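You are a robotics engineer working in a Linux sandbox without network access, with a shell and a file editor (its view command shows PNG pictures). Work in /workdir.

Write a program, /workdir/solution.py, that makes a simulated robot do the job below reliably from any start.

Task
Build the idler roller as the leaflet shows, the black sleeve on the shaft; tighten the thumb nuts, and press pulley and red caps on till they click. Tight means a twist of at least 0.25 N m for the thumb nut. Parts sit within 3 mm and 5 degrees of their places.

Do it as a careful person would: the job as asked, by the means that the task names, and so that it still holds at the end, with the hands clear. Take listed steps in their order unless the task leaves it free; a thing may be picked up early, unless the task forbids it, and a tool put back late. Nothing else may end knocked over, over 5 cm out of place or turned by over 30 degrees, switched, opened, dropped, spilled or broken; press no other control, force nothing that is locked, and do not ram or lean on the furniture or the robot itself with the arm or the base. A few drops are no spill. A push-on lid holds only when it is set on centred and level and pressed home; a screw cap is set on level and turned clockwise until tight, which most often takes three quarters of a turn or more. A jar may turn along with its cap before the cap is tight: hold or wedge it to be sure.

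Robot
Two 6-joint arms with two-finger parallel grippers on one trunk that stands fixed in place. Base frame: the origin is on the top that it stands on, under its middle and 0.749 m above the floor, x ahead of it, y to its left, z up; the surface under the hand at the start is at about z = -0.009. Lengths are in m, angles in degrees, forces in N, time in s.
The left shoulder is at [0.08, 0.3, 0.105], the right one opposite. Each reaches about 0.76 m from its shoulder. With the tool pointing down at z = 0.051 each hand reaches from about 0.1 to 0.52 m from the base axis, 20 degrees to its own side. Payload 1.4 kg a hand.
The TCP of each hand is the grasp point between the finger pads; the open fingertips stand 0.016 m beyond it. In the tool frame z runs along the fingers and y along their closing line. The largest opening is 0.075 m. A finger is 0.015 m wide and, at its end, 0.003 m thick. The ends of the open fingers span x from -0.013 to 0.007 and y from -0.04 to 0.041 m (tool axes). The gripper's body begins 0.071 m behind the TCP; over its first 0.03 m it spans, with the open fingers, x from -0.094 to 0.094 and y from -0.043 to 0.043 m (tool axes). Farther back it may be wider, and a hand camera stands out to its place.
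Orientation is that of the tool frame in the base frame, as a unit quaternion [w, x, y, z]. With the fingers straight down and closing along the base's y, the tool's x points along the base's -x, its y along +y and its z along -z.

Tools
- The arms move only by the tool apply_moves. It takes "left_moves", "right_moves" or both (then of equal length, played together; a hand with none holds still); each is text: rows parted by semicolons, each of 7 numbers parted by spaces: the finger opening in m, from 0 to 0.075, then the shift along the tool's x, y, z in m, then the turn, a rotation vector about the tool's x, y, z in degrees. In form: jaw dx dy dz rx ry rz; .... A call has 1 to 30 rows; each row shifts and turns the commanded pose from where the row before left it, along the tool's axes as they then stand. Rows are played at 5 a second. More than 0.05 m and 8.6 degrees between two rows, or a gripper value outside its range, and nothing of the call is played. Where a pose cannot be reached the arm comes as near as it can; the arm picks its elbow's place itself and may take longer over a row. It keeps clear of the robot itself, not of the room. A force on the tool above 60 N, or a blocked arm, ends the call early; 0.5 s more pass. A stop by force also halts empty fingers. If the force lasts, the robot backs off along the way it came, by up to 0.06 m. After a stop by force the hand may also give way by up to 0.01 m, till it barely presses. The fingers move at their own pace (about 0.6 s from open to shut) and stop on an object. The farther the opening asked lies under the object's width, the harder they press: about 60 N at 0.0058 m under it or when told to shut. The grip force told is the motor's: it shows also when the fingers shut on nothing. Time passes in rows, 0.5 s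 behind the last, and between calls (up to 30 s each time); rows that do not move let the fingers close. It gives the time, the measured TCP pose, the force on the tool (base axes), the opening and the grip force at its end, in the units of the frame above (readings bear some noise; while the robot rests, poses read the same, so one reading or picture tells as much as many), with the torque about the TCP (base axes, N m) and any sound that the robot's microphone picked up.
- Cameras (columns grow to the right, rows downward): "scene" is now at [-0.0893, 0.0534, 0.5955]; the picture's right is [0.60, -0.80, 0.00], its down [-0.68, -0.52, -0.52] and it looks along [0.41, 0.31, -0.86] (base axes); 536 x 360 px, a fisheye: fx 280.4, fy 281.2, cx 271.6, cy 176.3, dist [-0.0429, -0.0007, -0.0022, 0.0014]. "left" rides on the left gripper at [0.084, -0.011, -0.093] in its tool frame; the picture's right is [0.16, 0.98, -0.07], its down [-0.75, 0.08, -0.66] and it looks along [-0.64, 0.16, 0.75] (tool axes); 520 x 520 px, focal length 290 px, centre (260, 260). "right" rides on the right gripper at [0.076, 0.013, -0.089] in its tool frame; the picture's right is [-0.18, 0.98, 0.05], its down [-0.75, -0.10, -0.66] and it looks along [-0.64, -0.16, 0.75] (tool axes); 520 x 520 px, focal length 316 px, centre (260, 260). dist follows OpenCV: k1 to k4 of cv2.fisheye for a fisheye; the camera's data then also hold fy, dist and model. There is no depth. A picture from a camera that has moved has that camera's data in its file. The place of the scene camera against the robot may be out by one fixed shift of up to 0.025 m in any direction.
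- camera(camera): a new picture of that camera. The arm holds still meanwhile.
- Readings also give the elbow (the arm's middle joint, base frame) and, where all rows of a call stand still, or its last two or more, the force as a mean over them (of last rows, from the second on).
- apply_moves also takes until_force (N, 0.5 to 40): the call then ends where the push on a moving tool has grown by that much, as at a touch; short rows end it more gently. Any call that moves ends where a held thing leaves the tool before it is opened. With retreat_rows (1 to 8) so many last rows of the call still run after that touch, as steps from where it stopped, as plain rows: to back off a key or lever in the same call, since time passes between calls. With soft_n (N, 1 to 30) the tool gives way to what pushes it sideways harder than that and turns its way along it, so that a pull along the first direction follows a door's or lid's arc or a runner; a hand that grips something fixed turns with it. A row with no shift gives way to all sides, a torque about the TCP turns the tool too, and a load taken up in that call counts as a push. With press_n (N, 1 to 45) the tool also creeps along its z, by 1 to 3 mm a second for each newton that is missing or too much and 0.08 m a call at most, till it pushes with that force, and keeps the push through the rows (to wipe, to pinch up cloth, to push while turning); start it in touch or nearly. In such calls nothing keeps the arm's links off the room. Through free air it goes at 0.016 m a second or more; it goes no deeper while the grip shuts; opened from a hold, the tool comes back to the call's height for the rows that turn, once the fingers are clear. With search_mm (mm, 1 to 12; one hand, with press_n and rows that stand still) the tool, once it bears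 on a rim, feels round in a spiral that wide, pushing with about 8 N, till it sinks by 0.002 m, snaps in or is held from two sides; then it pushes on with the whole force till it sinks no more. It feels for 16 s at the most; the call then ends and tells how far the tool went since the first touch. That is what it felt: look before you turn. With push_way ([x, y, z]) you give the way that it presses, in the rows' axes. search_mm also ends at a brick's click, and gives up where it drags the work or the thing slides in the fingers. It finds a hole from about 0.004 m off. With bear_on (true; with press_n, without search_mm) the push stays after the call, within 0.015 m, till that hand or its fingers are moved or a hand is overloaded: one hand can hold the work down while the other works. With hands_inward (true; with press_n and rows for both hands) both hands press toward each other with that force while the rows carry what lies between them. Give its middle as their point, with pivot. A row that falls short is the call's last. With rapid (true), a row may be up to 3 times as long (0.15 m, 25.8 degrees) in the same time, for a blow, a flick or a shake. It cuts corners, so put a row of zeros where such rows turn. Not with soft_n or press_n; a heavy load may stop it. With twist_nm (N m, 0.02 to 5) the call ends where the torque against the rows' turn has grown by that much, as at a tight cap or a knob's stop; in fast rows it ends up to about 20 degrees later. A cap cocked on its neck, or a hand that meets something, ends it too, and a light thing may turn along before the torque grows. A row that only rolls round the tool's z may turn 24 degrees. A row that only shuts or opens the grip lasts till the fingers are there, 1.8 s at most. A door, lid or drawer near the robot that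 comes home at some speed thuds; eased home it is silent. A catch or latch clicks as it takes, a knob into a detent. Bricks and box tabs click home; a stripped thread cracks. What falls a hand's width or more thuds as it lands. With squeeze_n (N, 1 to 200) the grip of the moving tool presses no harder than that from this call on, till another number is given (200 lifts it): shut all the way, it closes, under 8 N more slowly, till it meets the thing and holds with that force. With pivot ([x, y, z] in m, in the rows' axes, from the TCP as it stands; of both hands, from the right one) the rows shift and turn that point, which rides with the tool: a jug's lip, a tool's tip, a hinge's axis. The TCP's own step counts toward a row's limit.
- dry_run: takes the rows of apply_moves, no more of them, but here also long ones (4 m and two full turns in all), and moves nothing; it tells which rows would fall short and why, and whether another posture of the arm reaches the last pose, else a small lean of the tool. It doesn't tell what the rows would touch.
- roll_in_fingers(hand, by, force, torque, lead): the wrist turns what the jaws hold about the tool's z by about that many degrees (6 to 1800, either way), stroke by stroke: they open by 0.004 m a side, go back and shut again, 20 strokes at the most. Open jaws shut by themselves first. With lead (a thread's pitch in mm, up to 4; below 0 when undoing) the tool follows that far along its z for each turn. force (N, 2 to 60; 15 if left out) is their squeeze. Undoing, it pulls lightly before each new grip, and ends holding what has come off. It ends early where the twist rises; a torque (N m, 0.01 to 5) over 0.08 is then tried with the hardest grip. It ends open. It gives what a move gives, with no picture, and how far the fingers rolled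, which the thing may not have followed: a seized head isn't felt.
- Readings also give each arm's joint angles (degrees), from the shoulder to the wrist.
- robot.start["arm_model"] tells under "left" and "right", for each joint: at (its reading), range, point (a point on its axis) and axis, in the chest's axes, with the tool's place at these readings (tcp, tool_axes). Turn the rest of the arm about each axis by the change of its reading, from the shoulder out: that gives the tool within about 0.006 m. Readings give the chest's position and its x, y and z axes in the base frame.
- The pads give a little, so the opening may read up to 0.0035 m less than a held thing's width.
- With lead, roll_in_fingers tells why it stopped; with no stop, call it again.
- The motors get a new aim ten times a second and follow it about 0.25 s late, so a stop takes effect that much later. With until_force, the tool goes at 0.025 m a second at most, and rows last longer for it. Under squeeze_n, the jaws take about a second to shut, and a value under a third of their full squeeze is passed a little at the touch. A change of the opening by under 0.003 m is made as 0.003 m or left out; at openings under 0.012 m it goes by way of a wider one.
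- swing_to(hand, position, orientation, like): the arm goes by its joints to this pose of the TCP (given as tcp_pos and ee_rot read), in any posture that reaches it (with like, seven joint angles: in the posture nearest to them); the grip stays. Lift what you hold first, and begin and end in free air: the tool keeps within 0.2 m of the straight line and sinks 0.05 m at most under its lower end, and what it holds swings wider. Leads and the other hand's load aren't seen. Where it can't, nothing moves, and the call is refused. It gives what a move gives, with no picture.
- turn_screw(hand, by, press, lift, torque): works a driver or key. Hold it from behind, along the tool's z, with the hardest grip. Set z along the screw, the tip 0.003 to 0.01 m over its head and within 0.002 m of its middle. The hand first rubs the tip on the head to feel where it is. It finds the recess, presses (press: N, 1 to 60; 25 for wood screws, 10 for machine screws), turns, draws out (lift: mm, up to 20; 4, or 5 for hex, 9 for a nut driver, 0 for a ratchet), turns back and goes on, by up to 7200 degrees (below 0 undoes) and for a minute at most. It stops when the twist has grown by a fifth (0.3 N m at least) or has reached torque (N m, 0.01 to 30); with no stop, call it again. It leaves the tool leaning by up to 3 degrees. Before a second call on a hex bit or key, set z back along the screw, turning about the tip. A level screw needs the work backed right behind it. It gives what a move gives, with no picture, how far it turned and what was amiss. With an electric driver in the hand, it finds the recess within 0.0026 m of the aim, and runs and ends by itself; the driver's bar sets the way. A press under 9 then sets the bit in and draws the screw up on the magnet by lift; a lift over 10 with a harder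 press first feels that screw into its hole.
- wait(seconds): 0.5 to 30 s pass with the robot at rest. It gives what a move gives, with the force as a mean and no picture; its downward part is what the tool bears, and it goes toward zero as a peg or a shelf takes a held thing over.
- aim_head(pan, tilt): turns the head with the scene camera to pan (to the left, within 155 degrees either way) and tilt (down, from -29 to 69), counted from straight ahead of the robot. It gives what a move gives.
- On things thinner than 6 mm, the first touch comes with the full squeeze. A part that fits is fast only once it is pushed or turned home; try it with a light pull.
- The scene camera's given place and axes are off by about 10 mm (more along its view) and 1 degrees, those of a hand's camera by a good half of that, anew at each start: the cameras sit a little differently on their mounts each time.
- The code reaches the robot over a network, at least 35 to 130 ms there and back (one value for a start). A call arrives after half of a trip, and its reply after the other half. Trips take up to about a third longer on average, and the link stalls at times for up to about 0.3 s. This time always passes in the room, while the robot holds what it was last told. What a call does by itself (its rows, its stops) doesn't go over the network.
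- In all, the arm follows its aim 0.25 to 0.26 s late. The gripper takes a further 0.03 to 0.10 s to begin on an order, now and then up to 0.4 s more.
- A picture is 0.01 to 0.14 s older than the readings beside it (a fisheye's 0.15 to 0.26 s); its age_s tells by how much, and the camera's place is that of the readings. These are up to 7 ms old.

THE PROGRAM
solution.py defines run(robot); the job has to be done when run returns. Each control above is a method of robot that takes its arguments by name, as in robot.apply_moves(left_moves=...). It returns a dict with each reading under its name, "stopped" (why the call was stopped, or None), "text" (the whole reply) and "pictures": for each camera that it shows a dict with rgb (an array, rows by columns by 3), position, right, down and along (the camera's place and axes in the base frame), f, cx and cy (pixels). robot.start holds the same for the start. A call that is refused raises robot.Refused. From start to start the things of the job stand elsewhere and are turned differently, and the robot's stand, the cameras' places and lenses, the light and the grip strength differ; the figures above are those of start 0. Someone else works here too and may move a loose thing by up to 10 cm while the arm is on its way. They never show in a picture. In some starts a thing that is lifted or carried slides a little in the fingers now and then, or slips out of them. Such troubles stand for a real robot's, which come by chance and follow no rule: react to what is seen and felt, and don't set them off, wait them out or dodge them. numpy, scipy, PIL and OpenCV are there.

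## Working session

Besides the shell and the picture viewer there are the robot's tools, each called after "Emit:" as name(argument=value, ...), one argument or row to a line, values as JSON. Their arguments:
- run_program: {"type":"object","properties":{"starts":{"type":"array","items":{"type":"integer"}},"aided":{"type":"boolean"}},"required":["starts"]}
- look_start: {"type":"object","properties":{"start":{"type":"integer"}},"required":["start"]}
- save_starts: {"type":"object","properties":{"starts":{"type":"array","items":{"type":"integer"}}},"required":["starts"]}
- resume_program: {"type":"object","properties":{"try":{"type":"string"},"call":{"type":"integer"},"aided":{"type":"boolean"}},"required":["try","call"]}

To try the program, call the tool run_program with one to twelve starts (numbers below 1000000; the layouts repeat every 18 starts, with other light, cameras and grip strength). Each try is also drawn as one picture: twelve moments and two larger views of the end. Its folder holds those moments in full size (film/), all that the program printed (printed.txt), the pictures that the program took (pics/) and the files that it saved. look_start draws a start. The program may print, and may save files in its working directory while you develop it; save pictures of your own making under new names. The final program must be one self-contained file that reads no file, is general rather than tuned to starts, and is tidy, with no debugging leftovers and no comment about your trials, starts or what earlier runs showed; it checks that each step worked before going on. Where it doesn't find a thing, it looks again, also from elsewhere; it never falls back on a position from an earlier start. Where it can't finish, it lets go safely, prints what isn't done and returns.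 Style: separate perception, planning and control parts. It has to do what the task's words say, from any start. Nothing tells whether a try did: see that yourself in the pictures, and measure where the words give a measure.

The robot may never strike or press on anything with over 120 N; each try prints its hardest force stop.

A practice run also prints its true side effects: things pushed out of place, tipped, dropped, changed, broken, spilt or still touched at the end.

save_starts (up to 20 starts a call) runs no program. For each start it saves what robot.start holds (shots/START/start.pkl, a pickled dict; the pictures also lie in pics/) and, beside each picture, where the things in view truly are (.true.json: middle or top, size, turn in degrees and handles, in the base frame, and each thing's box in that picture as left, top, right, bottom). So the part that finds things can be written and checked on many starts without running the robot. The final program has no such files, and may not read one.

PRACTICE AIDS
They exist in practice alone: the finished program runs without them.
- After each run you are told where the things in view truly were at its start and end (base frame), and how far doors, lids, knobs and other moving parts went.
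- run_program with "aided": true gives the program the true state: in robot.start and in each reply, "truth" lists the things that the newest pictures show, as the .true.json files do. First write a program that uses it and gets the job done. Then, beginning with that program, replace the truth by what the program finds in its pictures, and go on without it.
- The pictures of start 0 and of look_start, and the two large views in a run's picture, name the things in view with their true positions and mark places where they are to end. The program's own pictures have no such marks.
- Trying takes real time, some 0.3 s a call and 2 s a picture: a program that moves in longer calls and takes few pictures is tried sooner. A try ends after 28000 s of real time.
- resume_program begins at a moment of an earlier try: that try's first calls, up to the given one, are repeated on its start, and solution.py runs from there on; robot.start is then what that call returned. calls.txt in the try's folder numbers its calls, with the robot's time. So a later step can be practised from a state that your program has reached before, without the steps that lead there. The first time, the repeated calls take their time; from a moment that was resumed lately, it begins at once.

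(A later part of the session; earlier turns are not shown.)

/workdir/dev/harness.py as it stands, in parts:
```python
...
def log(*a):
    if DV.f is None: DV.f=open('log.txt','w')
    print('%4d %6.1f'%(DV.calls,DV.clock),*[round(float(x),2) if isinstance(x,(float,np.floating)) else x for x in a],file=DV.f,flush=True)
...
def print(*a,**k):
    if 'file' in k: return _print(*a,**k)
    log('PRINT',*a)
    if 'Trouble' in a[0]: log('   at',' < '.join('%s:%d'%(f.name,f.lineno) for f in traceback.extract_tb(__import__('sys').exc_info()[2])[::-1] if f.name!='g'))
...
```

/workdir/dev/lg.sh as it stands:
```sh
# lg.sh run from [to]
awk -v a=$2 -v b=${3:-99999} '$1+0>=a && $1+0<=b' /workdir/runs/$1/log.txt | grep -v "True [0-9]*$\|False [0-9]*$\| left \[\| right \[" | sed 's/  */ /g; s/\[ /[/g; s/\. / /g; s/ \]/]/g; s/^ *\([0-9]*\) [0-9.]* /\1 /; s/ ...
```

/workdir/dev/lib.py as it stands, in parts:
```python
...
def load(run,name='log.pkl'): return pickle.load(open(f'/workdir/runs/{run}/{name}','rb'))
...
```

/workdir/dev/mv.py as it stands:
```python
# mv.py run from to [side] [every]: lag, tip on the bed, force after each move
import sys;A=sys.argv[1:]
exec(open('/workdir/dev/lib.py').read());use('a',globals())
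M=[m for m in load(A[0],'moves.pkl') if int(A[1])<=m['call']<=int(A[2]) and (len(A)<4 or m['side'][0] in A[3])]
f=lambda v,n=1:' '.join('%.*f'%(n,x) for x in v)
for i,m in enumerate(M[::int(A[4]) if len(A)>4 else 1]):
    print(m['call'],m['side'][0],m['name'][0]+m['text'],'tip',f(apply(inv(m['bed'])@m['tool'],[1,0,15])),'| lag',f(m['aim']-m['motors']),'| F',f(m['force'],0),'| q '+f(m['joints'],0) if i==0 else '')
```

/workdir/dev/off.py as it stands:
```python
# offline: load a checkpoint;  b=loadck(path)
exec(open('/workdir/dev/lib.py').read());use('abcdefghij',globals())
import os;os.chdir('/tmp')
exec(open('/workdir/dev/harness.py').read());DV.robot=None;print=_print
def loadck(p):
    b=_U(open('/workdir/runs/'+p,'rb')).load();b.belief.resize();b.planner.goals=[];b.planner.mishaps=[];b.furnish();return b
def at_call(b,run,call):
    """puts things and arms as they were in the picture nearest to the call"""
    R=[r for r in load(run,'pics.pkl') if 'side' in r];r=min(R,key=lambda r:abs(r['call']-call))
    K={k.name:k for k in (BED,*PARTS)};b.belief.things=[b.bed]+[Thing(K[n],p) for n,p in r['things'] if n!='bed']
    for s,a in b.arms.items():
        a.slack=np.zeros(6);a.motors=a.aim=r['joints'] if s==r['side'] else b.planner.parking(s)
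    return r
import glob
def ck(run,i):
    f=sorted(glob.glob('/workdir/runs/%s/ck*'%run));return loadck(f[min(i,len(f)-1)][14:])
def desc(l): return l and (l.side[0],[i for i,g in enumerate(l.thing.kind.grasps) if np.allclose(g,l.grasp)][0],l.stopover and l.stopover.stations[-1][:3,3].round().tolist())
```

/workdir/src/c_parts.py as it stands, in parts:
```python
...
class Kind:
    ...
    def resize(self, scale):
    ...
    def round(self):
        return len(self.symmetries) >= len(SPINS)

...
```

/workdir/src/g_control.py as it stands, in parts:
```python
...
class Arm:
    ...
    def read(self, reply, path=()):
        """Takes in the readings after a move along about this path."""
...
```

View /workdir/v/a.png

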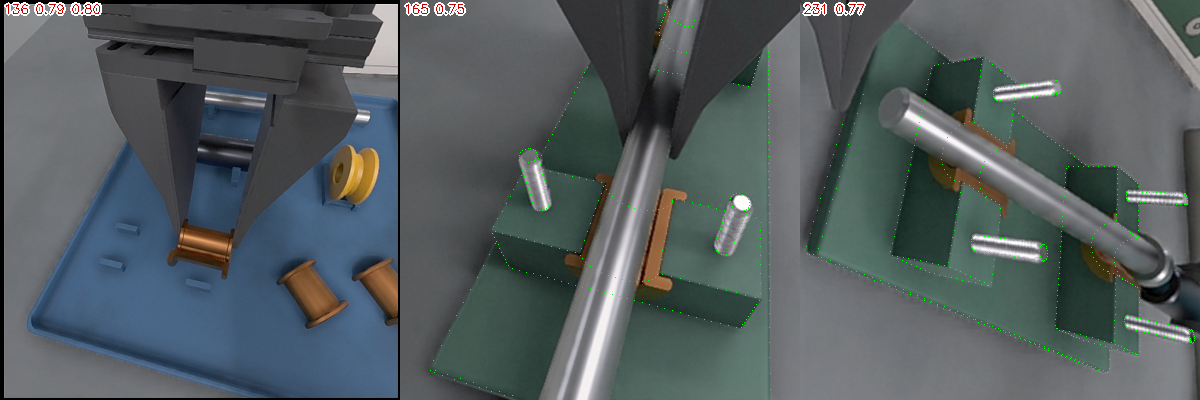

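```bash
cd /workdir && cat dev/lib.py | head -60; cat dev/show.py; sed -n 21,118p src/d_vision.py
```

```text
import glob,pickle,time,sys
def src(*names):
    return ''.join(open(glob.glob(f'/workdir/src/{n}_*.py')[0]).read() for n in names)
def use(names,g):
    for n in names:
        f=glob.glob(f'/workdir/src/{n}_*.py')[0];exec(compile(open(f).read(),f,'exec'),g)
import numpy as np,cv2
np.set_printoptions(precision=2,suppress=True,linewidth=200)
def load(run,name='log.pkl'): return pickle.load(open(f'/workdir/runs/{run}/{name}','rb'))
def grid(ims,cols,out='/workdir/v/a.png'):
    h=max(i.shape[0] for i in ims);w=max(i.shape[1] for i in ims)
    ims=[cv2.copyMakeBorder(np.ascontiguousarray(i),0,h-i.shape[0],0,w-i.shape[1],0) for i in ims]
    while len(ims)%cols: ims.append(np.zeros_like(ims[0]))
    cv2.imwrite(out,np.vstack([np.hstack(ims[i:i+cols]) for i in range(0,len(ims),cols)])[:,:,::-1])
def overlay(pic,items,size=260,text='',flip=True,gamma=.7,pad=1.25,full=False):
    """items: (shape,pose[,blockers])"""
    U=[]
    for it in items:
        i,_=pic.contour(*it);U.append(pic.trace(it[0],i,it[1])[1])
    u=U[0] if len(U) and len(U[0]) and not full else np.array([[0,0],pic.size]);c=(u.min(0)+u.max(0))/2;r=(u.max(0)-u.min(0)).max()/2*(1 if full else pad)+(0 if full else 4);s=size/2/r*(-1 if flip else 1)
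    im=cv2.warpAffine(pic.rgb,np.array([[s,0,size/2-c[0]*s],[0,s,size/2-c[1]*s]]),(size,size),flags=cv2.INTER_CUBIC)
    im=(255*(im/255.)**gamma).astype(np.uint8)
    for u,col in zip(U,[(0,255,0),(255,0,255),(255,255,0),(0,255,255),(255,0,0)]*9):
        for p in ((u-c)*s+size/2): cv2.circle(im,tuple(np.round(p).astype(int).tolist()),0 if abs(s)<2.5 else 1,col,-1)
    cv2.putText(im,text,(3,13),0,.42,(255,255,255),3);cv2.putText(im,text,(3,13),0,.42,(200,0,0))
    return im
def plot(series,w=500,h=300,title='',xl=None,yl=None,line=False):
    im=np.full((h,w,3),255,np.uint8);X=np.concatenate([np.asarray(s[0],float) for s in series]);Y=np.concatenate([np.asarray(s[1],float) for s in series])
    xl=xl or (X.min()-1e-9,X.max()+1e-9);yl=yl or (Y.min()-1e-9,Y.max()+1e-9)
    px=lambda x,y:(int(40+(x-xl[0])/(xl[1]-xl[0])*(w-50)),int(np.clip(h-20-(y-yl[0])/(yl[1]-yl[0])*(h-40),0,h-1)))
    for t in np.linspace(0,1,7):
        x=xl[0]+t*(xl[1]-xl[0]);y=yl[0]+t*(yl[1]-yl[0])
        cv2.line(im,px(x,yl[0]),px(x,yl[1]),(220,)*3);cv2.line(im,px(xl[0],y),px(xl[1],y),(220,)*3)
        cv2.putText(im,'%.3g'%x,(px(x,0)[0]-12,h-5),0,.35,0);cv2.putText(im,'%.3g'%y,(0,px(0,y)[1]+3),0,.35,0)
    for s,c in zip(series,[(255,0,0),(0,0,255),(0,160,0),(200,0,200),(0,0,0),(255,150,0),(0,200,200)]*5):
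        P=[px(x,y) for x,y in zip(*s)]
        for p in P: cv2.circle(im,p,2,c,-1)
        if line: cv2.polylines(im,[np.array(P)],False,c)
    cv2.putText(im,title,(50,14),0,.5,0);return im
# show.py run cols size spec...   spec = call[:kindprefix[:pad]] ; no kind -> whole picture ; kind '-' raw zoom on the fingertips
exec(open('/workdir/dev/lib.py').read());use('abcd',globals())
KN={k.name:k for k in (BED,*PARTS)}
def getpic(run,call,R=None):
    run=glob.glob(f'/workdir/runs/{run}')[0];R=R or pickle.load(open(run+'/pics.pkl','rb'));R=[r for r in R if 'side' in r]
    i=min(range(len(R)),key=lambda i:abs(R[i]['call']-call));r=R[i]
    fs=[f for f in sorted(glob.glob(run+'/pics/*.png'),key=lambda f:int(f.split('/')[-1].split('_')[0])) if 'scene' not in f]
    rgb=cv2.imdecode(np.frombuffer(r['jpg'],np.uint8),1) if r.get('jpg') else cv2.imread(fs[len(fs)-len(R)+i])[:,:,::-1].copy()
    for k in KN.values(): k.resize(r['scale'])
    return Picture(rgb,r['focal'],r['centre'],r['camera'],r['white'],[(hand_shape(r['side'],round(r['width'])),r['tool'])]),r
if __name__=='__main__':
    ims=[];run=sys.argv[1]
    for spec in sys.argv[4:]:
        if '_' in spec: run=spec;continue
        s=spec.split(':');P,r=getpic(run,int(s[0]));F=r['fits'];size=int(sys.argv[3])
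        if len(s)>1 and s[1]=='-':
            u=P.project(apply(r['tool'],[0,0,TIP])).astype(int);h=int(s[2]) if len(s)>2 else 90;k=size/2/h
            im=cv2.warpAffine(P.rgb,np.array([[-k,0,size/2+u[0]*k],[0,-k,size/2+u[1]*k]]),(size,size),flags=cv2.INTER_CUBIC);im=(255*(im/255.)**.7).astype(np.uint8);cv2.putText(im,str(r['call']),(3,13),0,.45,(255,255,0));ims.append(im);continue
        if len(s)>1: F=[f for f in F if s[1] in f['kind']][:1] or F
        items=[(KN[f['kind']].shape,P.camera@f['pose']) for f in F]
        items=[(a,b,[x for x in items if x[1] is not b]) for a,b in items]
        ims.append(overlay(P,items,size,'%d '%r['call']+' '.join('%.2f'%f['support'] for f in F[:4]),full=len(s)==1,pad=float(s[2]) if len(s)>2 else 1.6))
    grid(ims,int(sys.argv[2]))

class Picture:
    """A pinhole picture, its camera's pose, and the (shape, pose) pairs that block its view."""

    def __init__(self, rgb, focal, centre, camera, white=(1, 1, 1), blockers=()):
        self.rgb, self.focal, self.centre = rgb, focal, np.array(centre) - 0.5
        self.camera, self.white, self.blockers = camera, np.float32(white), list(blockers)
        self.size = np.array(rgb.shape[1::-1])
        channels = cv2.cvtColor(rgb, cv2.COLOR_RGB2YCrCb) * np.float32([1, 1.5, 1.5])
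        self.features = cv2.GaussianBlur(channels, (0, 0), 0.6)
        self.cache = {}

    @property
    def eye(self):
        return self.camera[:3, 3]

    def project(self, points):
        local = (points - self.eye) @ self.camera[:3, :3]
        return local[..., :2] / np.maximum(local[..., 2:], 1e-3) * self.focal + self.centre

    def on_level(self, pixels, height):
        """Where the pixels' rays meet a level plane; far away for rays that miss it."""
        flat = (np.asarray(pixels, float) - self.centre) / self.focal
        rays = flat @ self.camera[:3, :2].T + self.camera[:3, 2]
        return self.eye + rays * (height - self.eye[2]) / np.minimum(rays[..., 2:], -1e-3)

    def frames(self, points, margin=4):
        pixels = self.project(points)
        return np.all((pixels > margin) & (pixels < self.size - 1 - margin), -1)

    def shows(self, points, blockers=()):
        shown = self.frames(points)
        for shape, frame in [*self.blockers, *blockers]:
            local = inv(frame)
            shown[shown] = ~shape.hides(apply(local, self.eye), apply(local, points[shown]), -0.8)
        return shown

    def sample(self, image, points):
        x, y = np.clip(np.round(self.project(points)), 0, self.size - 1).astype(int).T
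        return image[y, x]

    def colour(self, name):
        if name not in self.cache:
            light = np.log(cv2.GaussianBlur(self.rgb / self.white, (0, 0), 1.0) + 4)
            red, blue = light[..., 0] - light[..., 1], light[..., 2] - light[..., 1]
            a, b, c, d = COLOURS[name]
            self.cache[name] = np.float32((red > a) & (red < b) & (blue > c) & (blue < d))
        return self.cache[name]

    def directions(self, shrink):
        """Edge directions as vectors of the doubled angle, in the shrunk picture."""
        if shrink not in self.cache:
            small = cv2.GaussianBlur(shrunk(self.features, shrink), (0, 0), 0.8)
            gx, gy = (cv2.Sobel(small, cv2.CV_32F, k, 1 - k) / 8 for k in (1, 0))
            xx, yy, xy = (gx * gx).sum(2), (gy * gy).sum(2), (gx * gy).sum(2)
            around = cv2.GaussianBlur(xx + yy, (0, 0), 2.0)
            self.cache[shrink] = np.dstack([xx - yy, 2 * xy]) / (xx + yy + 5 + 0.2 * around)[..., None]
        return self.cache[shrink]

    def agreement(self, pixels, normals, shrink):
        """For each row of pixels, how well the edges there run across the normals."""
        grid = np.float32((pixels + 0.5) / shrink - 0.5)
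        seen = cv2.remap(self.directions(shrink), grid, None, cv2.INTER_LINEAR)
        return np.sum(seen * doubled(normals), 2).mean(1)

    def edges_across(self, pixels, normals, reach):
        """Offsets and strengths of the edges found along each normal."""
        steps = np.arange(-reach - 1.5, reach + 1.6, 0.5)
        profile = 0
        for aside in (-1.5, 0, 1.5):
            starts = pixels + aside * normals[:, ::-1] * [-1, 1]
            grid = np.float32(starts[:, None] + steps[:, None] * normals[:, None])
            profile = profile + cv2.remap(self.features, grid, None, cv2.INTER_CUBIC,
                                          borderMode=cv2.BORDER_REPLICATE) / 3
        slope = norm(profile[:, 2:] - profile[:, :-2])
        a, b, c = slope[:, :-2], slope[:, 1:-1], slope[:, 2:]
        peak = (b > a) & (b >= c)
        return steps[2:-2] + 0.25 * peak * (a - c) / np.minimum(a - 2 * b + c, -1e-6), b * peak

    def contour(self, shape, frame, blockers=()):
        """Indices of the shape's contour points that show, and their share of all."""
        index = shape.contour(apply(inv(frame), self.eye))
        shown = index[self.shows(apply(frame, shape.points[index]), blockers)]
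        return shown, shape.lengths[shown].sum() / max(shape.lengths[index].sum(), 1e-9)

    def trace(self, shape, index, frame):
        """Base-frame places, pixels and picture normals of contour points."""
        points = apply(frame, shape.points[index])
        pixels = self.project(points)
        along = unit(self.project(points + 0.1 * shape.tangents[index] @ frame[:3, :3].T) - pixels)
        return points, pixels, along[:, ::-1] * [1, -1]

    def sensitivity(self, points, normals):
        """Pixels along each normal for a millimetre of each point's shift."""
        local = (points - self.eye) @ self.camera[:3, :3]
        depth = -np.sum(normals * local[:, :2], 1) / local[:, 2]
        return np.c_[normals, depth] * self.focal / local[:, 2:] @ self.camera[:3, :3].T
```

```bash
cd /workdir && sed -n 148,352p src/d_vision.py
```

```text
    return result


@dataclass
class Fit:
    pose: np.ndarray
    covariance: np.ndarray
    support: float = 0.0    # share of the visible contour that lies on edges
    shown: float = 0.0      # share of the contour that is visible


def match_edges(offsets, strengths, width):
    """Each point's mean offset to the edges near it, and how sure that is."""
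    weights = (strengths**2 / (strengths**2 + 16) * np.sqrt(np.minimum(strengths, 40) / 10)
               * np.exp(-0.5 * (offsets / width)**2))
    total = weights.sum(1)
    return (weights * offsets).sum(1) / (total + 1e-9), total / (total + 0.08)


def refine(picture, shape, start, prior, covariance, blockers=(), widths=(3, 2, 1.3, 0.9, 0.7)):
    """The pose near start at which the shape's contour lies on the picture's edges."""
    frame, stiffness = start, np.linalg.inv(covariance)
    for stage, width in enumerate(widths):
        if stage % 2 == 0:
            index, shown = picture.contour(shape, frame, blockers)
        if len(index) < 10:
            return Fit(prior, covariance)
        _, origins, across = picture.trace(shape, index, frame)
        offsets, strengths = picture.edges_across(origins, across, np.ceil(2.5 * width + 1))
        for _ in range(4):
            points, pixels, normals = picture.trace(shape, index, frame)
            gone = np.sum((pixels - origins) * across, 1)
            misses, sure = match_edges(offsets - gone[:, None], strengths, width)
            slopes = picture.sensitivity(points, normals)
            slopes = np.c_[slopes, np.radians(np.cross(points - frame[:3, 3], slopes))]
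            if shape.round:
                slopes[:, 3:] -= np.outer(slopes[:, 3:] @ frame[:3, 2], frame[:3, 2])
            weighted = slopes.T * sure * shape.weights[index] / (2 * width)**2
            information = weighted @ slopes + stiffness
            frame = moved(frame, np.linalg.solve(
                information, weighted @ misses + stiffness @ difference(prior, frame)))
    seen = unit(cv2.remap(picture.directions(1), np.float32(pixels[None]), None, cv2.INTER_LINEAR)[0])
    parallel = np.sum(seen * doubled(normals), 1) > 0.6
    support = np.average(sure * parallel, weights=shape.weights[index] + 1e-9)
    return Fit(frame, np.linalg.inv(information), support, shown)


def slide(picture, kind, frame, reach, shrink, index=None):
    """Best match within reach (shrunk pixels) of the pose: its score and its shift in pixels."""
    key = (shrink, kind.colour, reach)
    if key not in picture.cache:
        layers = [*np.moveaxis(picture.directions(shrink), 2, 0),
                  shrunk(picture.colour(kind.colour), shrink)]
        picture.cache[key] = [sliding_window_view(np.pad(layer, 2 * reach + 1), (2 * reach + 1,) * 2)
                              for layer in layers]
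    cosines, sines, colour = picture.cache[key]

    def windows(layer, pixels):
        cells = np.round((pixels + 0.5) / shrink + reach + 0.5)
        x, y = np.clip(cells, 0, np.array(layer.shape[1::-1]) - 1).astype(int).T
        return layer[y, x].reshape(len(x), -1)

    if index is None:
        index = kind.shape.coarse_contour(apply(inv(frame), picture.eye))
    _, pixels, normals = picture.trace(kind.shape, index, frame)
    cosine, sine = doubled(normals).T
    scores = cosine @ windows(cosines, pixels) + sine @ windows(sines, pixels)
    scores = scores / len(index) + 0.5 * windows(colour, picture.project(apply(frame, kind.core))).mean(0)
    row, column = divmod(scores.argmax(), 2 * reach + 1)
    return scores.max(), (np.array([column, row]) - reach) * shrink


def track(picture, kind, prior, covariance, reach, blockers=()):
    """Finds a thing again within about reach (mm) of where it is believed to be."""
    index, _ = picture.contour(kind.shape, prior, blockers)
    if len(index) < 10:
        return Fit(prior, covariance)
    size = apply(inv(picture.camera) @ prior, kind.shape.points[index].mean(0))[2] / picture.focal
    shrink = 1 if reach < 16 * size else 2
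    _, shift = slide(picture, kind, prior, int(reach / size / shrink) + 1, shrink,
                     index[::len(index) // 250 + 1])
    start = shifted(prior, picture.camera[:3, :2] @ shift * size)
    return refine(picture, kind.shape, start, prior, covariance, blockers)


# ======================================================================================
# Perception: finding things in a picture
# ======================================================================================

def surroundings(picture, shape, frame, distance=4.0):
    """Pixels on a ring a little outside the shape's outline."""
    hull = cv2.convexHull(np.float32(picture.project(apply(frame, shape.points[::3]))))[:, 0]
    ring = np.vstack([hull, hull[:1]])
    along = np.r_[0, np.cumsum(norm(np.diff(ring, axis=0)))]
    at = np.linspace(0, along[-1], 48, endpoint=False)
    ring = np.c_[np.interp(at, along, ring[:, 0]), np.interp(at, along, ring[:, 1])]
    normals = np.array([normal for _, _, normal, _ in polygon_sides(ring)])
    ring += normals * max(3.0, distance * picture.focal / norm(frame[:3, 3] - picture.eye))
    x, y = np.clip(np.round(ring), 0, picture.size - 1).astype(int).T
    return y, x


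def looks_like(picture, kind, frame, blockers=()):
    """Whether the inside of the outline has the colour of that kind of part."""
    core = apply(frame, kind.core)
    core = core[picture.shows(core, blockers)]
    return len(core) < 3 or picture.sample(picture.colour(kind.colour), core).mean() > 0.4


def plausible(picture, kind, fit, blockers=(), leniency=1.0):
    return (fit.support > leniency * kind.support and fit.shown > (0.05 if kind in (BED, SHAFT) else 0.15)
            and (kind.colour == "grey" or leniency == EXPECTED or looks_like(picture, kind, fit.pose, blockers)))


def stands_out(picture, kind, frame):
    """Whether the outline parts a thing from its surroundings, unlike a patch of something else."""
    ring, light = surroundings(picture, kind.shape, frame), picture.features[..., 0]
    if kind.colour != "grey":
        return picture.colour(kind.colour)[ring].mean() < 0.35
    if kind is NUT:
        face = frame @ pose(Z * NUT.shape.high[2] * (frame[2, 2] > 0))
        hole, rim = (np.median(picture.sample(light, apply(face, [heading(a) * radius for a in range(0, 360, 30)])))
                     for radius in (2, 5.3))
        return abs(frame[2, 2]) < 0.7 or hole < 0.85 * max(rim, 0.7 * np.median(light[ring]))
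    inside = picture.sample(picture.features, apply(frame, kind.core))
    outside = np.median(picture.features[ring], 0)
    if kind is SLEEVE and np.percentile(inside[:, 0], 25) > 0.6 * np.percentile(light, 90):
        return False
    return np.median(norm((inside - outside) * [1, 2, 2])) > 0.25 * outside[0]


WIDE_SEARCH = (4, 3, 2, 1.3, 0.9, 0.7)


def detect(picture, kind, floor, rests, where=lambda point: True, blockers=(), height_doubt=5, least_support=None):
    """All things of a kind that lie on the floor height in one of the rests, best first."""
    shape, reach = kind.shape, 14

    def shrink_at(point):
        return max(1, round(2 * shape.radius * picture.focal / norm(point - picture.eye) / 60))

    def best_of(rest, yaws, point, shrink, cells):
        frames = [kind.lying(rest, yaw, np.r_[point[:2], floor]) for yaw in yaws]
        results = [slide(picture, kind, frame, cells, shrink) for frame in frames]
        best = int(np.argmax([score for score, _ in results]))
        score, shift = results[best]
        return score, yaws[best], picture.on_level(picture.project(point) + shift, point[2])

    def worth_trying(pixel, point, shrink):
        size = reach + 0.5 * shape.radius * picture.focal / norm(point - picture.eye) / shrink
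        (x0, y0), (x1, y1) = np.maximum(pixel / shrink + [[-size], [size]], 0).astype(int)
        edges = norm(picture.directions(shrink)[y0:y1, x0:x1]) > 0.4
        colour = picture.colour(kind.colour)[y0 * shrink:y1 * shrink, x0 * shrink:x1 * shrink]
        return edges.sum() > 25 and colour.sum() > (shape.radius * picture.focal / norm(point - picture.eye))**2 / 8

    found = []
    for rest in rests:
        height = apply(kind.lying(rest, 0, Z * floor), shape.middle)[2]
        step = 10 if shape.radius > 40 else 20
        upright = kind.round and abs(rot(rest)[2, 2]) > 0.9
        yaws = [0] if upright else range(0, 360 if kind in (SHAFT, NUT, RED_CAP) or rest[1] else 180, step)
        leads, row = [], 10
        while row < picture.size[1]:
            shrink = shrink_at(picture.on_level([picture.centre[0], row], height))
            pixels = np.array([(x, row) for x in range(10, picture.size[0], 2 * reach * shrink - 3)])
            points = picture.on_level(pixels, height)
            leads += [best_of(rest, yaws, point, shrink, reach)
                      for pixel, point, shown in zip(pixels, points, picture.shows(points))
                      if shown and where(point) and worth_trying(pixel, point, shrink)]
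            row += 2 * reach * shrink - 3
        tried = []
        for score, yaw, point in sorted(leads, key=lambda lead: -lead[0]):
            if score < 0.5 or len(tried) > kind.count + 3:
                break
            if any(norm(point - other) < 12 for other in tried):
                continue
            tried.append(point)
            for share in (1, 0.5, 0.25):
                near = [yaw + step * share * k + flip for k in (0, -1, 1)
                        for flip in ((0, 180) if kind is SHAFT else (0,))]
                shrink = max(1, round(shrink_at(point) * max(share, 0.5)))
                _, yaw, point = best_of(rest, near[:1] if upright else near, point, shrink, 7)
            start = kind.lying(rest, yaw, np.r_[point[:2], floor])
            doubt = spread((15, 15, height_doubt), (2, 2, 15))
            if kind is SHELL and start[2, 1] < -0.5:
                doubt = doubt + spread(0, (0, 0, 15), start)
            starts = [start, kind.reversed(start)] if kind is SHAFT else [start]
            fit = max((refine(picture, shape, each, each, doubt, blockers, WIDE_SEARCH) for each in starts),
                      key=lambda fit: fit.support)
            if (fit.support > (least_support or kind.support) and fit.shown > 0.75 and stands_out(picture, kind, fit.pose)
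                    and looks_like(picture, kind, fit.pose, blockers)):
                found.append(fit)
    kept = []
    for fit in sorted(found, key=lambda fit: -fit.support):
        if not any(overlap(kind, fit.pose, kind, other.pose) for other in kept):
            kept.append(fit)
    return kept


def overlap(kind, frame, other, other_frame, slack=3.0):
    """Whether two things would take up the same room."""
    core = apply(inv(other_frame) @ frame, kind.core)
    return np.mean(other.shape.distance(core) < slack) > 0.3
```

```bash
cd /workdir && cat > /tmp/t14.py <<'EOF'
exec(open('/workdir/dev/off.py').read())
for d in sorted(glob.glob('/workdir/runs/05[04]_*')):
    run=d[14:];R=[r for r in load(run,'pics.pkl') if 'side' in r];L=open(d+'/log.txt',errors='ignore').read().split('\n')
    c0=[int(l[:4]) for l in L if 'STEP 3' in l]
    if not c0: continue
    g=[int(l[:4]) for l in L if ' grip ' in l and int(l[:4])>c0[0]] or c0
    o=[];last=None
    for r in R:
        if r['call']>g[0]: break
        T=dict(r['things'])
        if 'shaft' in T:
            t=[t for q in R[:30] for t in q['truth'] if t['name']=='idler shaft'][0]
            s='%+d'%np.sign(T['shaft'][:3,2]@T['bed'][:3,0]);e=T['shaft'][:3,3]-np.array(t['centre'])*1000
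            if s!=last: o.append('%d:%s'%(r['call'],s[0]))
            last=s
    print(run,*o,e.round(),[re.findall(r'sha\S*[^/]*/\d+',l) for l in L if 'RESULT 3' in l])
EOF
python /tmp/t14.py
```

```text
050_start54 78:+ 87:- 163:+ [-1.  0.  0.] [['sha[-15.6   1.   33. ]/90']]
050_start55 84:+ [-7. -1.  2.] [['sha[-19.6   0.4  35. ]/90']]
050_start57 89:+ 92:- 95:+ [ 9. -0. -6.] [['sha[-15.1  -0.2  32. ]/90']]
050_start59 77:+ [7. 1. 1.] [['sha[-21.   -0.5  34. ]/90']]
050_start61 80:+ [ 7. -9.  3.] [['sha[-17.3   0.3  33. ]/90']]
050_start64 74:+ 77:- 80:+ 83:- 170:+ [ 9. -4. -1.] [['sha[-18.   0.  33.]/90']]
050_start66 82:+ 85:- 94:+ [-2.  7. -2.] [['sha[-17.7  -0.2  33. ]/90']]
050_start67 74:+ [ 2. -3. -3.] [['sha[-20.2  -0.2  34. ]/90']]
050_start68 77:+ [-4.  3.  2.] [['sha[-19.   0.  36.]/90']]
050_start69 74:+ [ 9.  2. -1.] [['sha[-17.1  -0.1  36. ]/90']]
050_start70 76:+ [ -7. -10.   2.] [['sha[-21.9   0.7  34. ]/90']]
050_start71 94:- 179:+ [-0.  9. -2.] [['sha[-23.1  -0.1  36. ]/90']]
054_start72 78:+ [ 1. -1.  2.] [['sha[-12.1   0.3  33. ]/90']]
054_start73 89:+ [-9.  5.  1.] [['sha[-18.7   0.2  35. ]/90']]
054_start74 76:+ [12. -1. -2.] [['sha[-16.3  -0.4  33. ]/90']]
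054_start75 86:+ 89:- [ 3.  6. -3.] [['sha[-21.2  -0.4  35. ]/94']]
054_start76 71:- 83:+ 147:- [-12.  14.   1.] [['sha[-20.1   0.2  36. ]/90']]
054_start78 80:+ [-5.  7.  3.] [['sha[-20.1  -0.2  33. ]/90']]
054_start80 71:+ [14.  1. -8.] [['sha[-19.   0.  34.]/90']]
054_start81 72:+ [-5.  3.  3.] [['sha[-19.2  -0.4  33. ]/90']]
054_start82 75:+ 81:- 143:+ [10.  2. -2.] [['sha[-11.  -1.  33.]/90']]
054_start83 77:+ [-5. -3.  3.] [['sha[-20.6   0.3  33. ]/90']]
054_start84 85:+ 96:- 101:+ [-2.  0. -5.] [['sha[-19.9   0.2  33. ]/90']]
054_start88 75:+ 87:- [ 14. -20.  -6.] [[]]
```

```bash
cd /workdir && python dev/show.py 054_start76 3 400 83 147 054_start88 87 054_start75 89 149 155; W=150 sh dev/lg.sh 054_start76 144 178 | grep  "BETTER\|LEG\|TRUTH"
```

```text
144 BETTER shaft 0.46 [-1 5 -8 0 -9 -179.]
167 TRUTH shaft [-19.2 1.3 46] -15.0 89 belief [-19.3 1.5 46.8]
173 TRUTH shaft [-20.1 0.2 36] -5.0 90 belief [-20.4 0.3 35.9]
```

View /workdir/v/a.png

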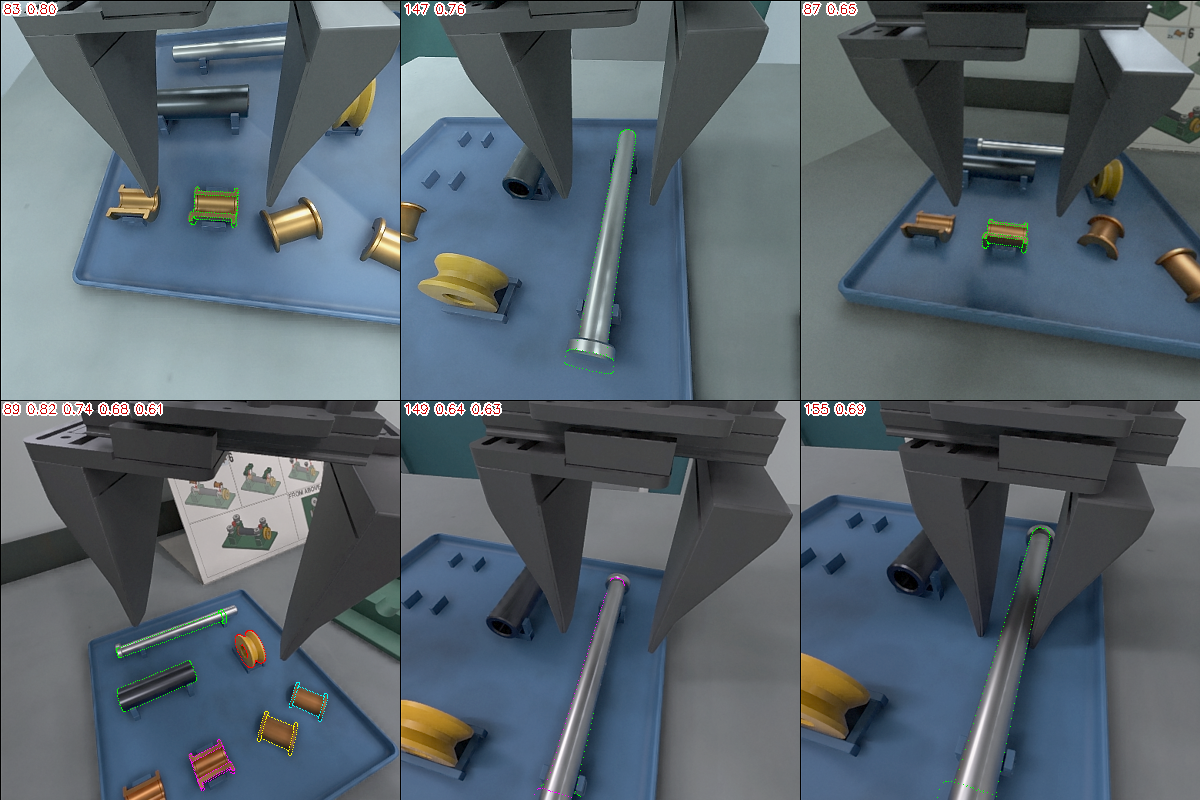

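```bash
cd /workdir && W=150 sh dev/lg.sh 054_start73 222 316 | grep -v " bed s\| sleeve s0" | cut -c1-120 | head -40; echo; W=150 sh dev/lg.sh 054_start81 322 415 | grep -v " bed s\| sleeve s0" | cut -c1-120 | head -50
```

```text
232 shaft s0.81 v0.44 [0.6 -0 2.8 0 -0 0.1] m1
232 measure True shaft [-17.7 -0 35]
232 TRUTH shaft [-18.7 0.2 35] -164.0 90 belief [-17.7 -0 35]
234 shaft s0.78 v0.40 [-0.2 1.9 2.2 0.1 -0 0.1] m1
234 measure True shaft [-18 -0.1 35]
234 TRUTH shaft [-18.7 0.2 35] -164.0 90 belief [-18 -0.1 35]
236 shaft s0.76 v0.45 [-0.2 1.5 2 0 -0 0.1] m2
236 measure True shaft [-18.2 -0.1 35]
236 TRUTH shaft [-18.7 0.2 35] -164.0 90 belief [-18.2 -0.1 35]
238 settle True 2 [-0.3 -0.3 -0.3 -0.1 -0.1 0.1]
246 settle False 6 [-1.3 -0.9 -0.4 0.1 1.7 0.8]
253 settle False 6 [-1.2 -2.1 -0.1 0.1 1.6 0.7]
260 settle False 6 [-1.1 -2.3 0.1 0.1 1.5 0.7]
267 settle False 6 [-1.1 -2.3 0.4 0.2 1.4 0.8]
275 settle False 6 [-1 -2 1 0.2 1.7 0.6]
282 settle False 6 [-1.1 -2.2 0.8 0.2 1.7 0.7]
283 HELD sleeve 0.66 [7 -0 5 1 11 0.]
289 settle False 6 [-1.3 -0.8 0.5 0.4 -1.5 -4.2]
291 sleeve NOT SEEN s0.51 v0.83 [-1 3 0.5 -0.2 -0.1 0.7] m2
297 settle False 6 [-0.8 -0.9 -0.5 0.6 -1.1 -4.4]
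298 TRUTH sleeve [129 -3.7 43] 21.0 82 belief [113.3 -0.2 36.4]
299 settle True 1 [-0.1 0.5 0.5 0.7 0.3 0.9]
300 settle True 1 [0.4 -0.6 0.2 1.4 0.3 1.2]
303 settle False 3 [6.2 -1.3 4.9 0.2 -0.7 0.6]
306 settle False 3 [4.8 0.6 1.5 0.4 -1 0.9]
309 settle False 3 [4.9 2.5 1.7 1.7 -1.1 0.1]
310 ramp ('r', [138.1, 5.4, 32.7]) ('l', [-87.9, -2.9, 30.9]) [-2 4 0.] [1 -4 -0.]
311 ramp ('r', [138.0, 5.4, 32.7]) [-1 4 -0.] [2 -3 -2.]
312 ramp ('r', [139.2, 4.0, 30.2]) [-1 3 -0.] [1 -2 1.]
313 ramp ('r', [139.0, 4.2, 30.5]) [-1 3 -0.] [1 -4 -2.]
314 ramp ('r', [138.9, 4.4, 30.8]) [-1 3 0.] [0 -4 -1.]
315 ramp ('r', [138.7, 4.6, 31.5]) [-2 3 0.] [1 -2 -3.]
316 ramp ('r', [138.6, 4.7, 32.3]) [-1 3 0.] [3 -3 -4.]

332 settle True 0 [-1.6 0.4 -0.4 0 -0.3 -0.3]
335 settle True 1 [-0.1 0.1 -0.8 0.4 0.1 0.2]
336 grip 21.5 22.32 [0 0 -0.7 0 0 0]
345 settle False 3 [-2 -0 -1 -0.3 0.5 -0.3]
360 settle True 1 [-2.4 -0.2 -1.4 0.1 -0.3 -0.2]
366 settle False 4 [-4.1 -2.1 0.7 0.5 -0.9 -0.2]
370 settle False 4 [-1 -0.9 -0.1 -0.3 0.1 -0.1]
372 grip 21.5 22.32 [-0.6 0 0.8 0 0 0]
383 shaft s0.83 v0.55 [-0.6 1.5 2.5 0 -0 -0] m1
383 measure True shaft [-17.7 0 32.6]
383 TRUTH shaft [-19.2 -0.4 33] 151.0 90 belief [-17.7 0 32.6]
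385 shaft s0.79 v0.56 [-0.4 2.3 2.6 0 -0 -0] m1
385 measure True shaft [-17.5 0 32.6]
385 TRUTH shaft [-19.2 -0.4 33] 151.0 90 belief [-17.5 0 32.6]
387 shaft s0.74 v0.62 [-0.3 1.7 1.8 -0.1 0 -0.2] m1
387 measure True shaft [-17.6 0 32.6]
387 TRUTH shaft [-19.2 -0.4 33] 151.0 90 belief [-17.6 0 32.6]
389 settle True 2 [0.3 0.1 -0.8 0 0.3 0.1]
395 settle True 4 [-0.3 -0.1 0.5 -0 0 -0.2]
396 TRUTH sleeve [107.4 0.1 32] 154.0 89 belief [109.6 -0 32.4]
397 settle True 1 [-0.5 -0.3 -0.4 0.5 0.3 1.2]
399 settle True 2 [-0.1 -0.3 0.6 1.4 -0.4 2.6]
401 settle True 2 [0.1 -0.6 0.9 0.7 1.8 1.8]
404 settle False 3 [2 2.5 3.1 2.1 1.2 2.4]
407 settle False 3 [1.3 -1.7 3 0.6 0.4 2.4]
408 ramp ('r', [126.3, -1.6, 21.9]) ('l', [-77.8, 5.0, 27.5]) [1 2 0.] [-3 -4 -2.]
409 ramp ('r', [126.3, -1.6, 21.9]) [1 2 -1.] [-1 -3 -2.]
410 ramp ('r', [126.4, -1.7, 21.8]) [1 2 0.] [-2 -3 -0.]
411 ramp ('r', [126.4, -1.7, 21.7]) [-0 2 -1.] [-2 -3 -0.]
412 ramp ('r', [126.1, 0.4, 22.1]) [1 2 0.] [-2 -2 -2.]
413 ramp ('r', [126.0, 0.0, 22.2]) [1 3 -1.] [-0 -2 -1.]
414 ramp ('r', [125.9, -3.3, 22.3]) [2 3 -0.] [-1 -4 -2.]
415 ramp ('r', [126.3, -2.9, 22.0]) [1 2 -0.] [-2 -3 0.]
```

```bash
cd /workdir && python dev/mv.py 054_start73 238 262 r 2 | cut -c1-200; python dev/show.py 054_start73 3 400 247 276 298 054_start81 387 396 430
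```

```text
239 r aJ tip 155.5 2.5 12.4 | lag 1.5 1.2 -2.2 -3.5 0.5 -0.9 | F -3 -10 0 | q 58 34 12 -95 10 54
242 r aJ tip 141.6 2.2 16.3 | lag 1.4 0.5 -2.2 -7.9 4.7 1.1 | F -1 -8 -1 
244 r aJ tip 126.3 -0.6 25.3 | lag -0.6 -2.0 -1.5 -0.7 1.2 -0.7 | F -1 -0 -3 
246 r aJ tip 128.6 5.3 28.6 | lag -0.6 -2.0 -1.5 -2.3 -0.5 1.2 | F -0 1 -3 
249 r aJ tip 128.5 4.3 28.0 | lag -0.6 -2.0 -1.5 -2.6 1.1 -0.5 | F -0 -1 -4 
251 r aJ tip 128.5 4.3 28.0 | lag -0.6 -2.0 -1.5 -2.7 1.1 -0.5 | F -1 -1 -3 
253 r aJ tip 128.5 4.3 28.0 | lag -0.6 -2.0 -1.5 -2.8 1.1 -0.5 | F -0 -1 -2 
256 r aJ tip 128.4 4.2 28.0 | lag -0.6 -2.0 -1.5 -2.8 1.1 -0.5 | F -1 0 -3 
258 r aJ tip 128.4 4.2 28.0 | lag -0.6 -2.0 -1.5 -2.9 1.1 -0.5 | F -2 -1 -4 
260 r aJ tip 128.4 4.2 28.0 | lag -0.6 -2.0 -1.5 -2.9 1.1 -0.5 | F -1 -1 -3 
```

View /workdir/v/a.png

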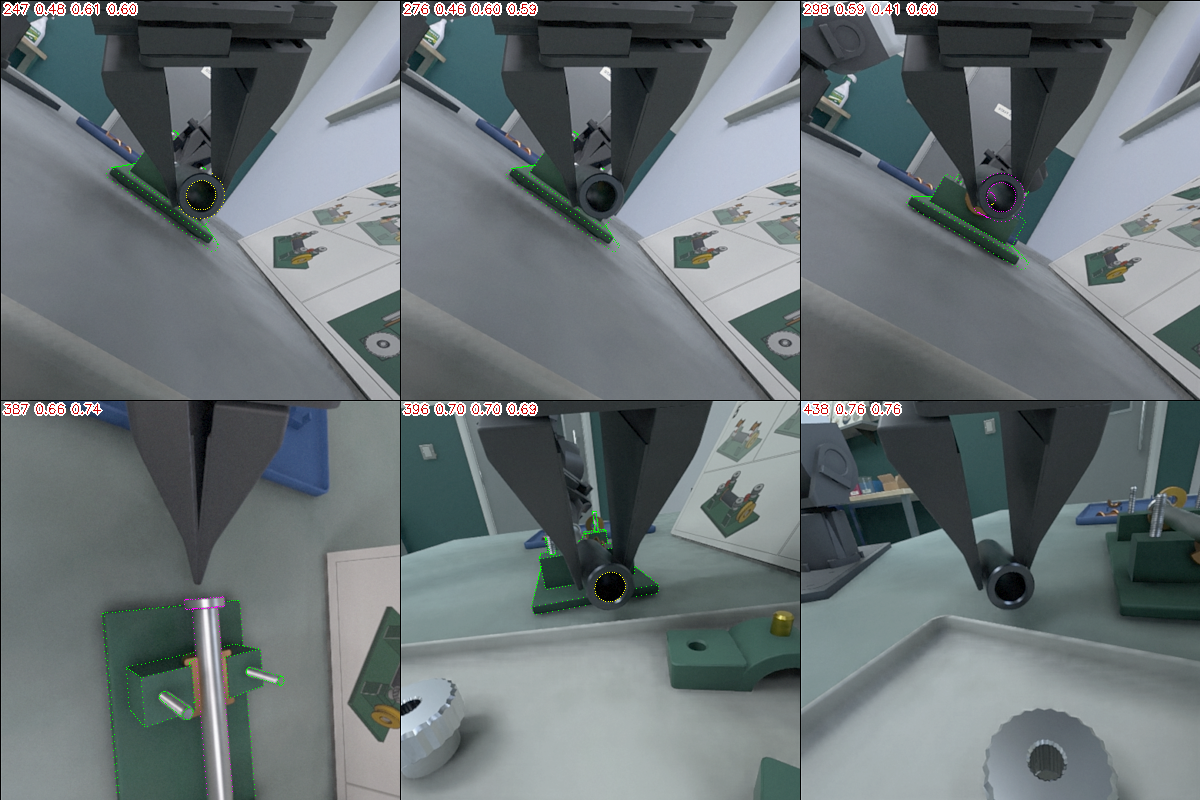

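```bash
cd /workdir && ls runs/054_start73/film; python - <<'EOF'
import cv2,glob,numpy as np
f=sorted(glob.glob('/workdir/runs/054_start73/film/*'))
ims=[cv2.imread(x) for x in f];print([i.shape for i in ims][-3:])
a=[cv2.resize(i,(700,int(700*i.shape[0]/i.shape[1]))) for i in ims[-2:]]
cv2.imwrite('/workdir/v/a.png',np.hstack(a))
EOF
```

```text
00_0s.png
01_39s.png
02_101s.png
03_174s.png
04_276s.png
05_430s.png
06_658s.png
07_818s.png
08_1012s.png
09_1250s.png
10_1542s.png
11_1892s.png
[(400, 640, 3), (400, 640, 3), (400, 640, 3)]
```

View /workdir/v/a.png

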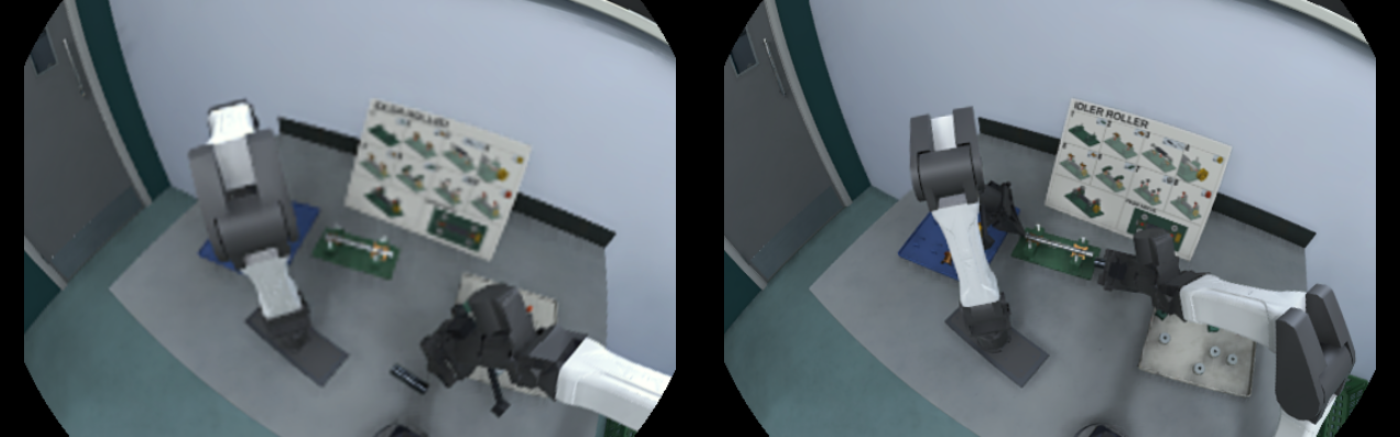

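```bash
cd /workdir && python - <<'EOF'
import cv2,glob,numpy as np
f=sorted(glob.glob('/workdir/runs/054_start73/film/*'))
c=lambda i,x,y,h:cv2.resize((255*(cv2.imread(f[i])[y-h:y+h,x-h:x+h]/255.)**.6).astype(np.uint8),(480,480),interpolation=cv2.INTER_CUBIC)
cv2.imwrite('/workdir/v/a.png',np.hstack([c(10,440,318,80),c(11,410,250,80)]))
EOF
```

```text
(no output)
```

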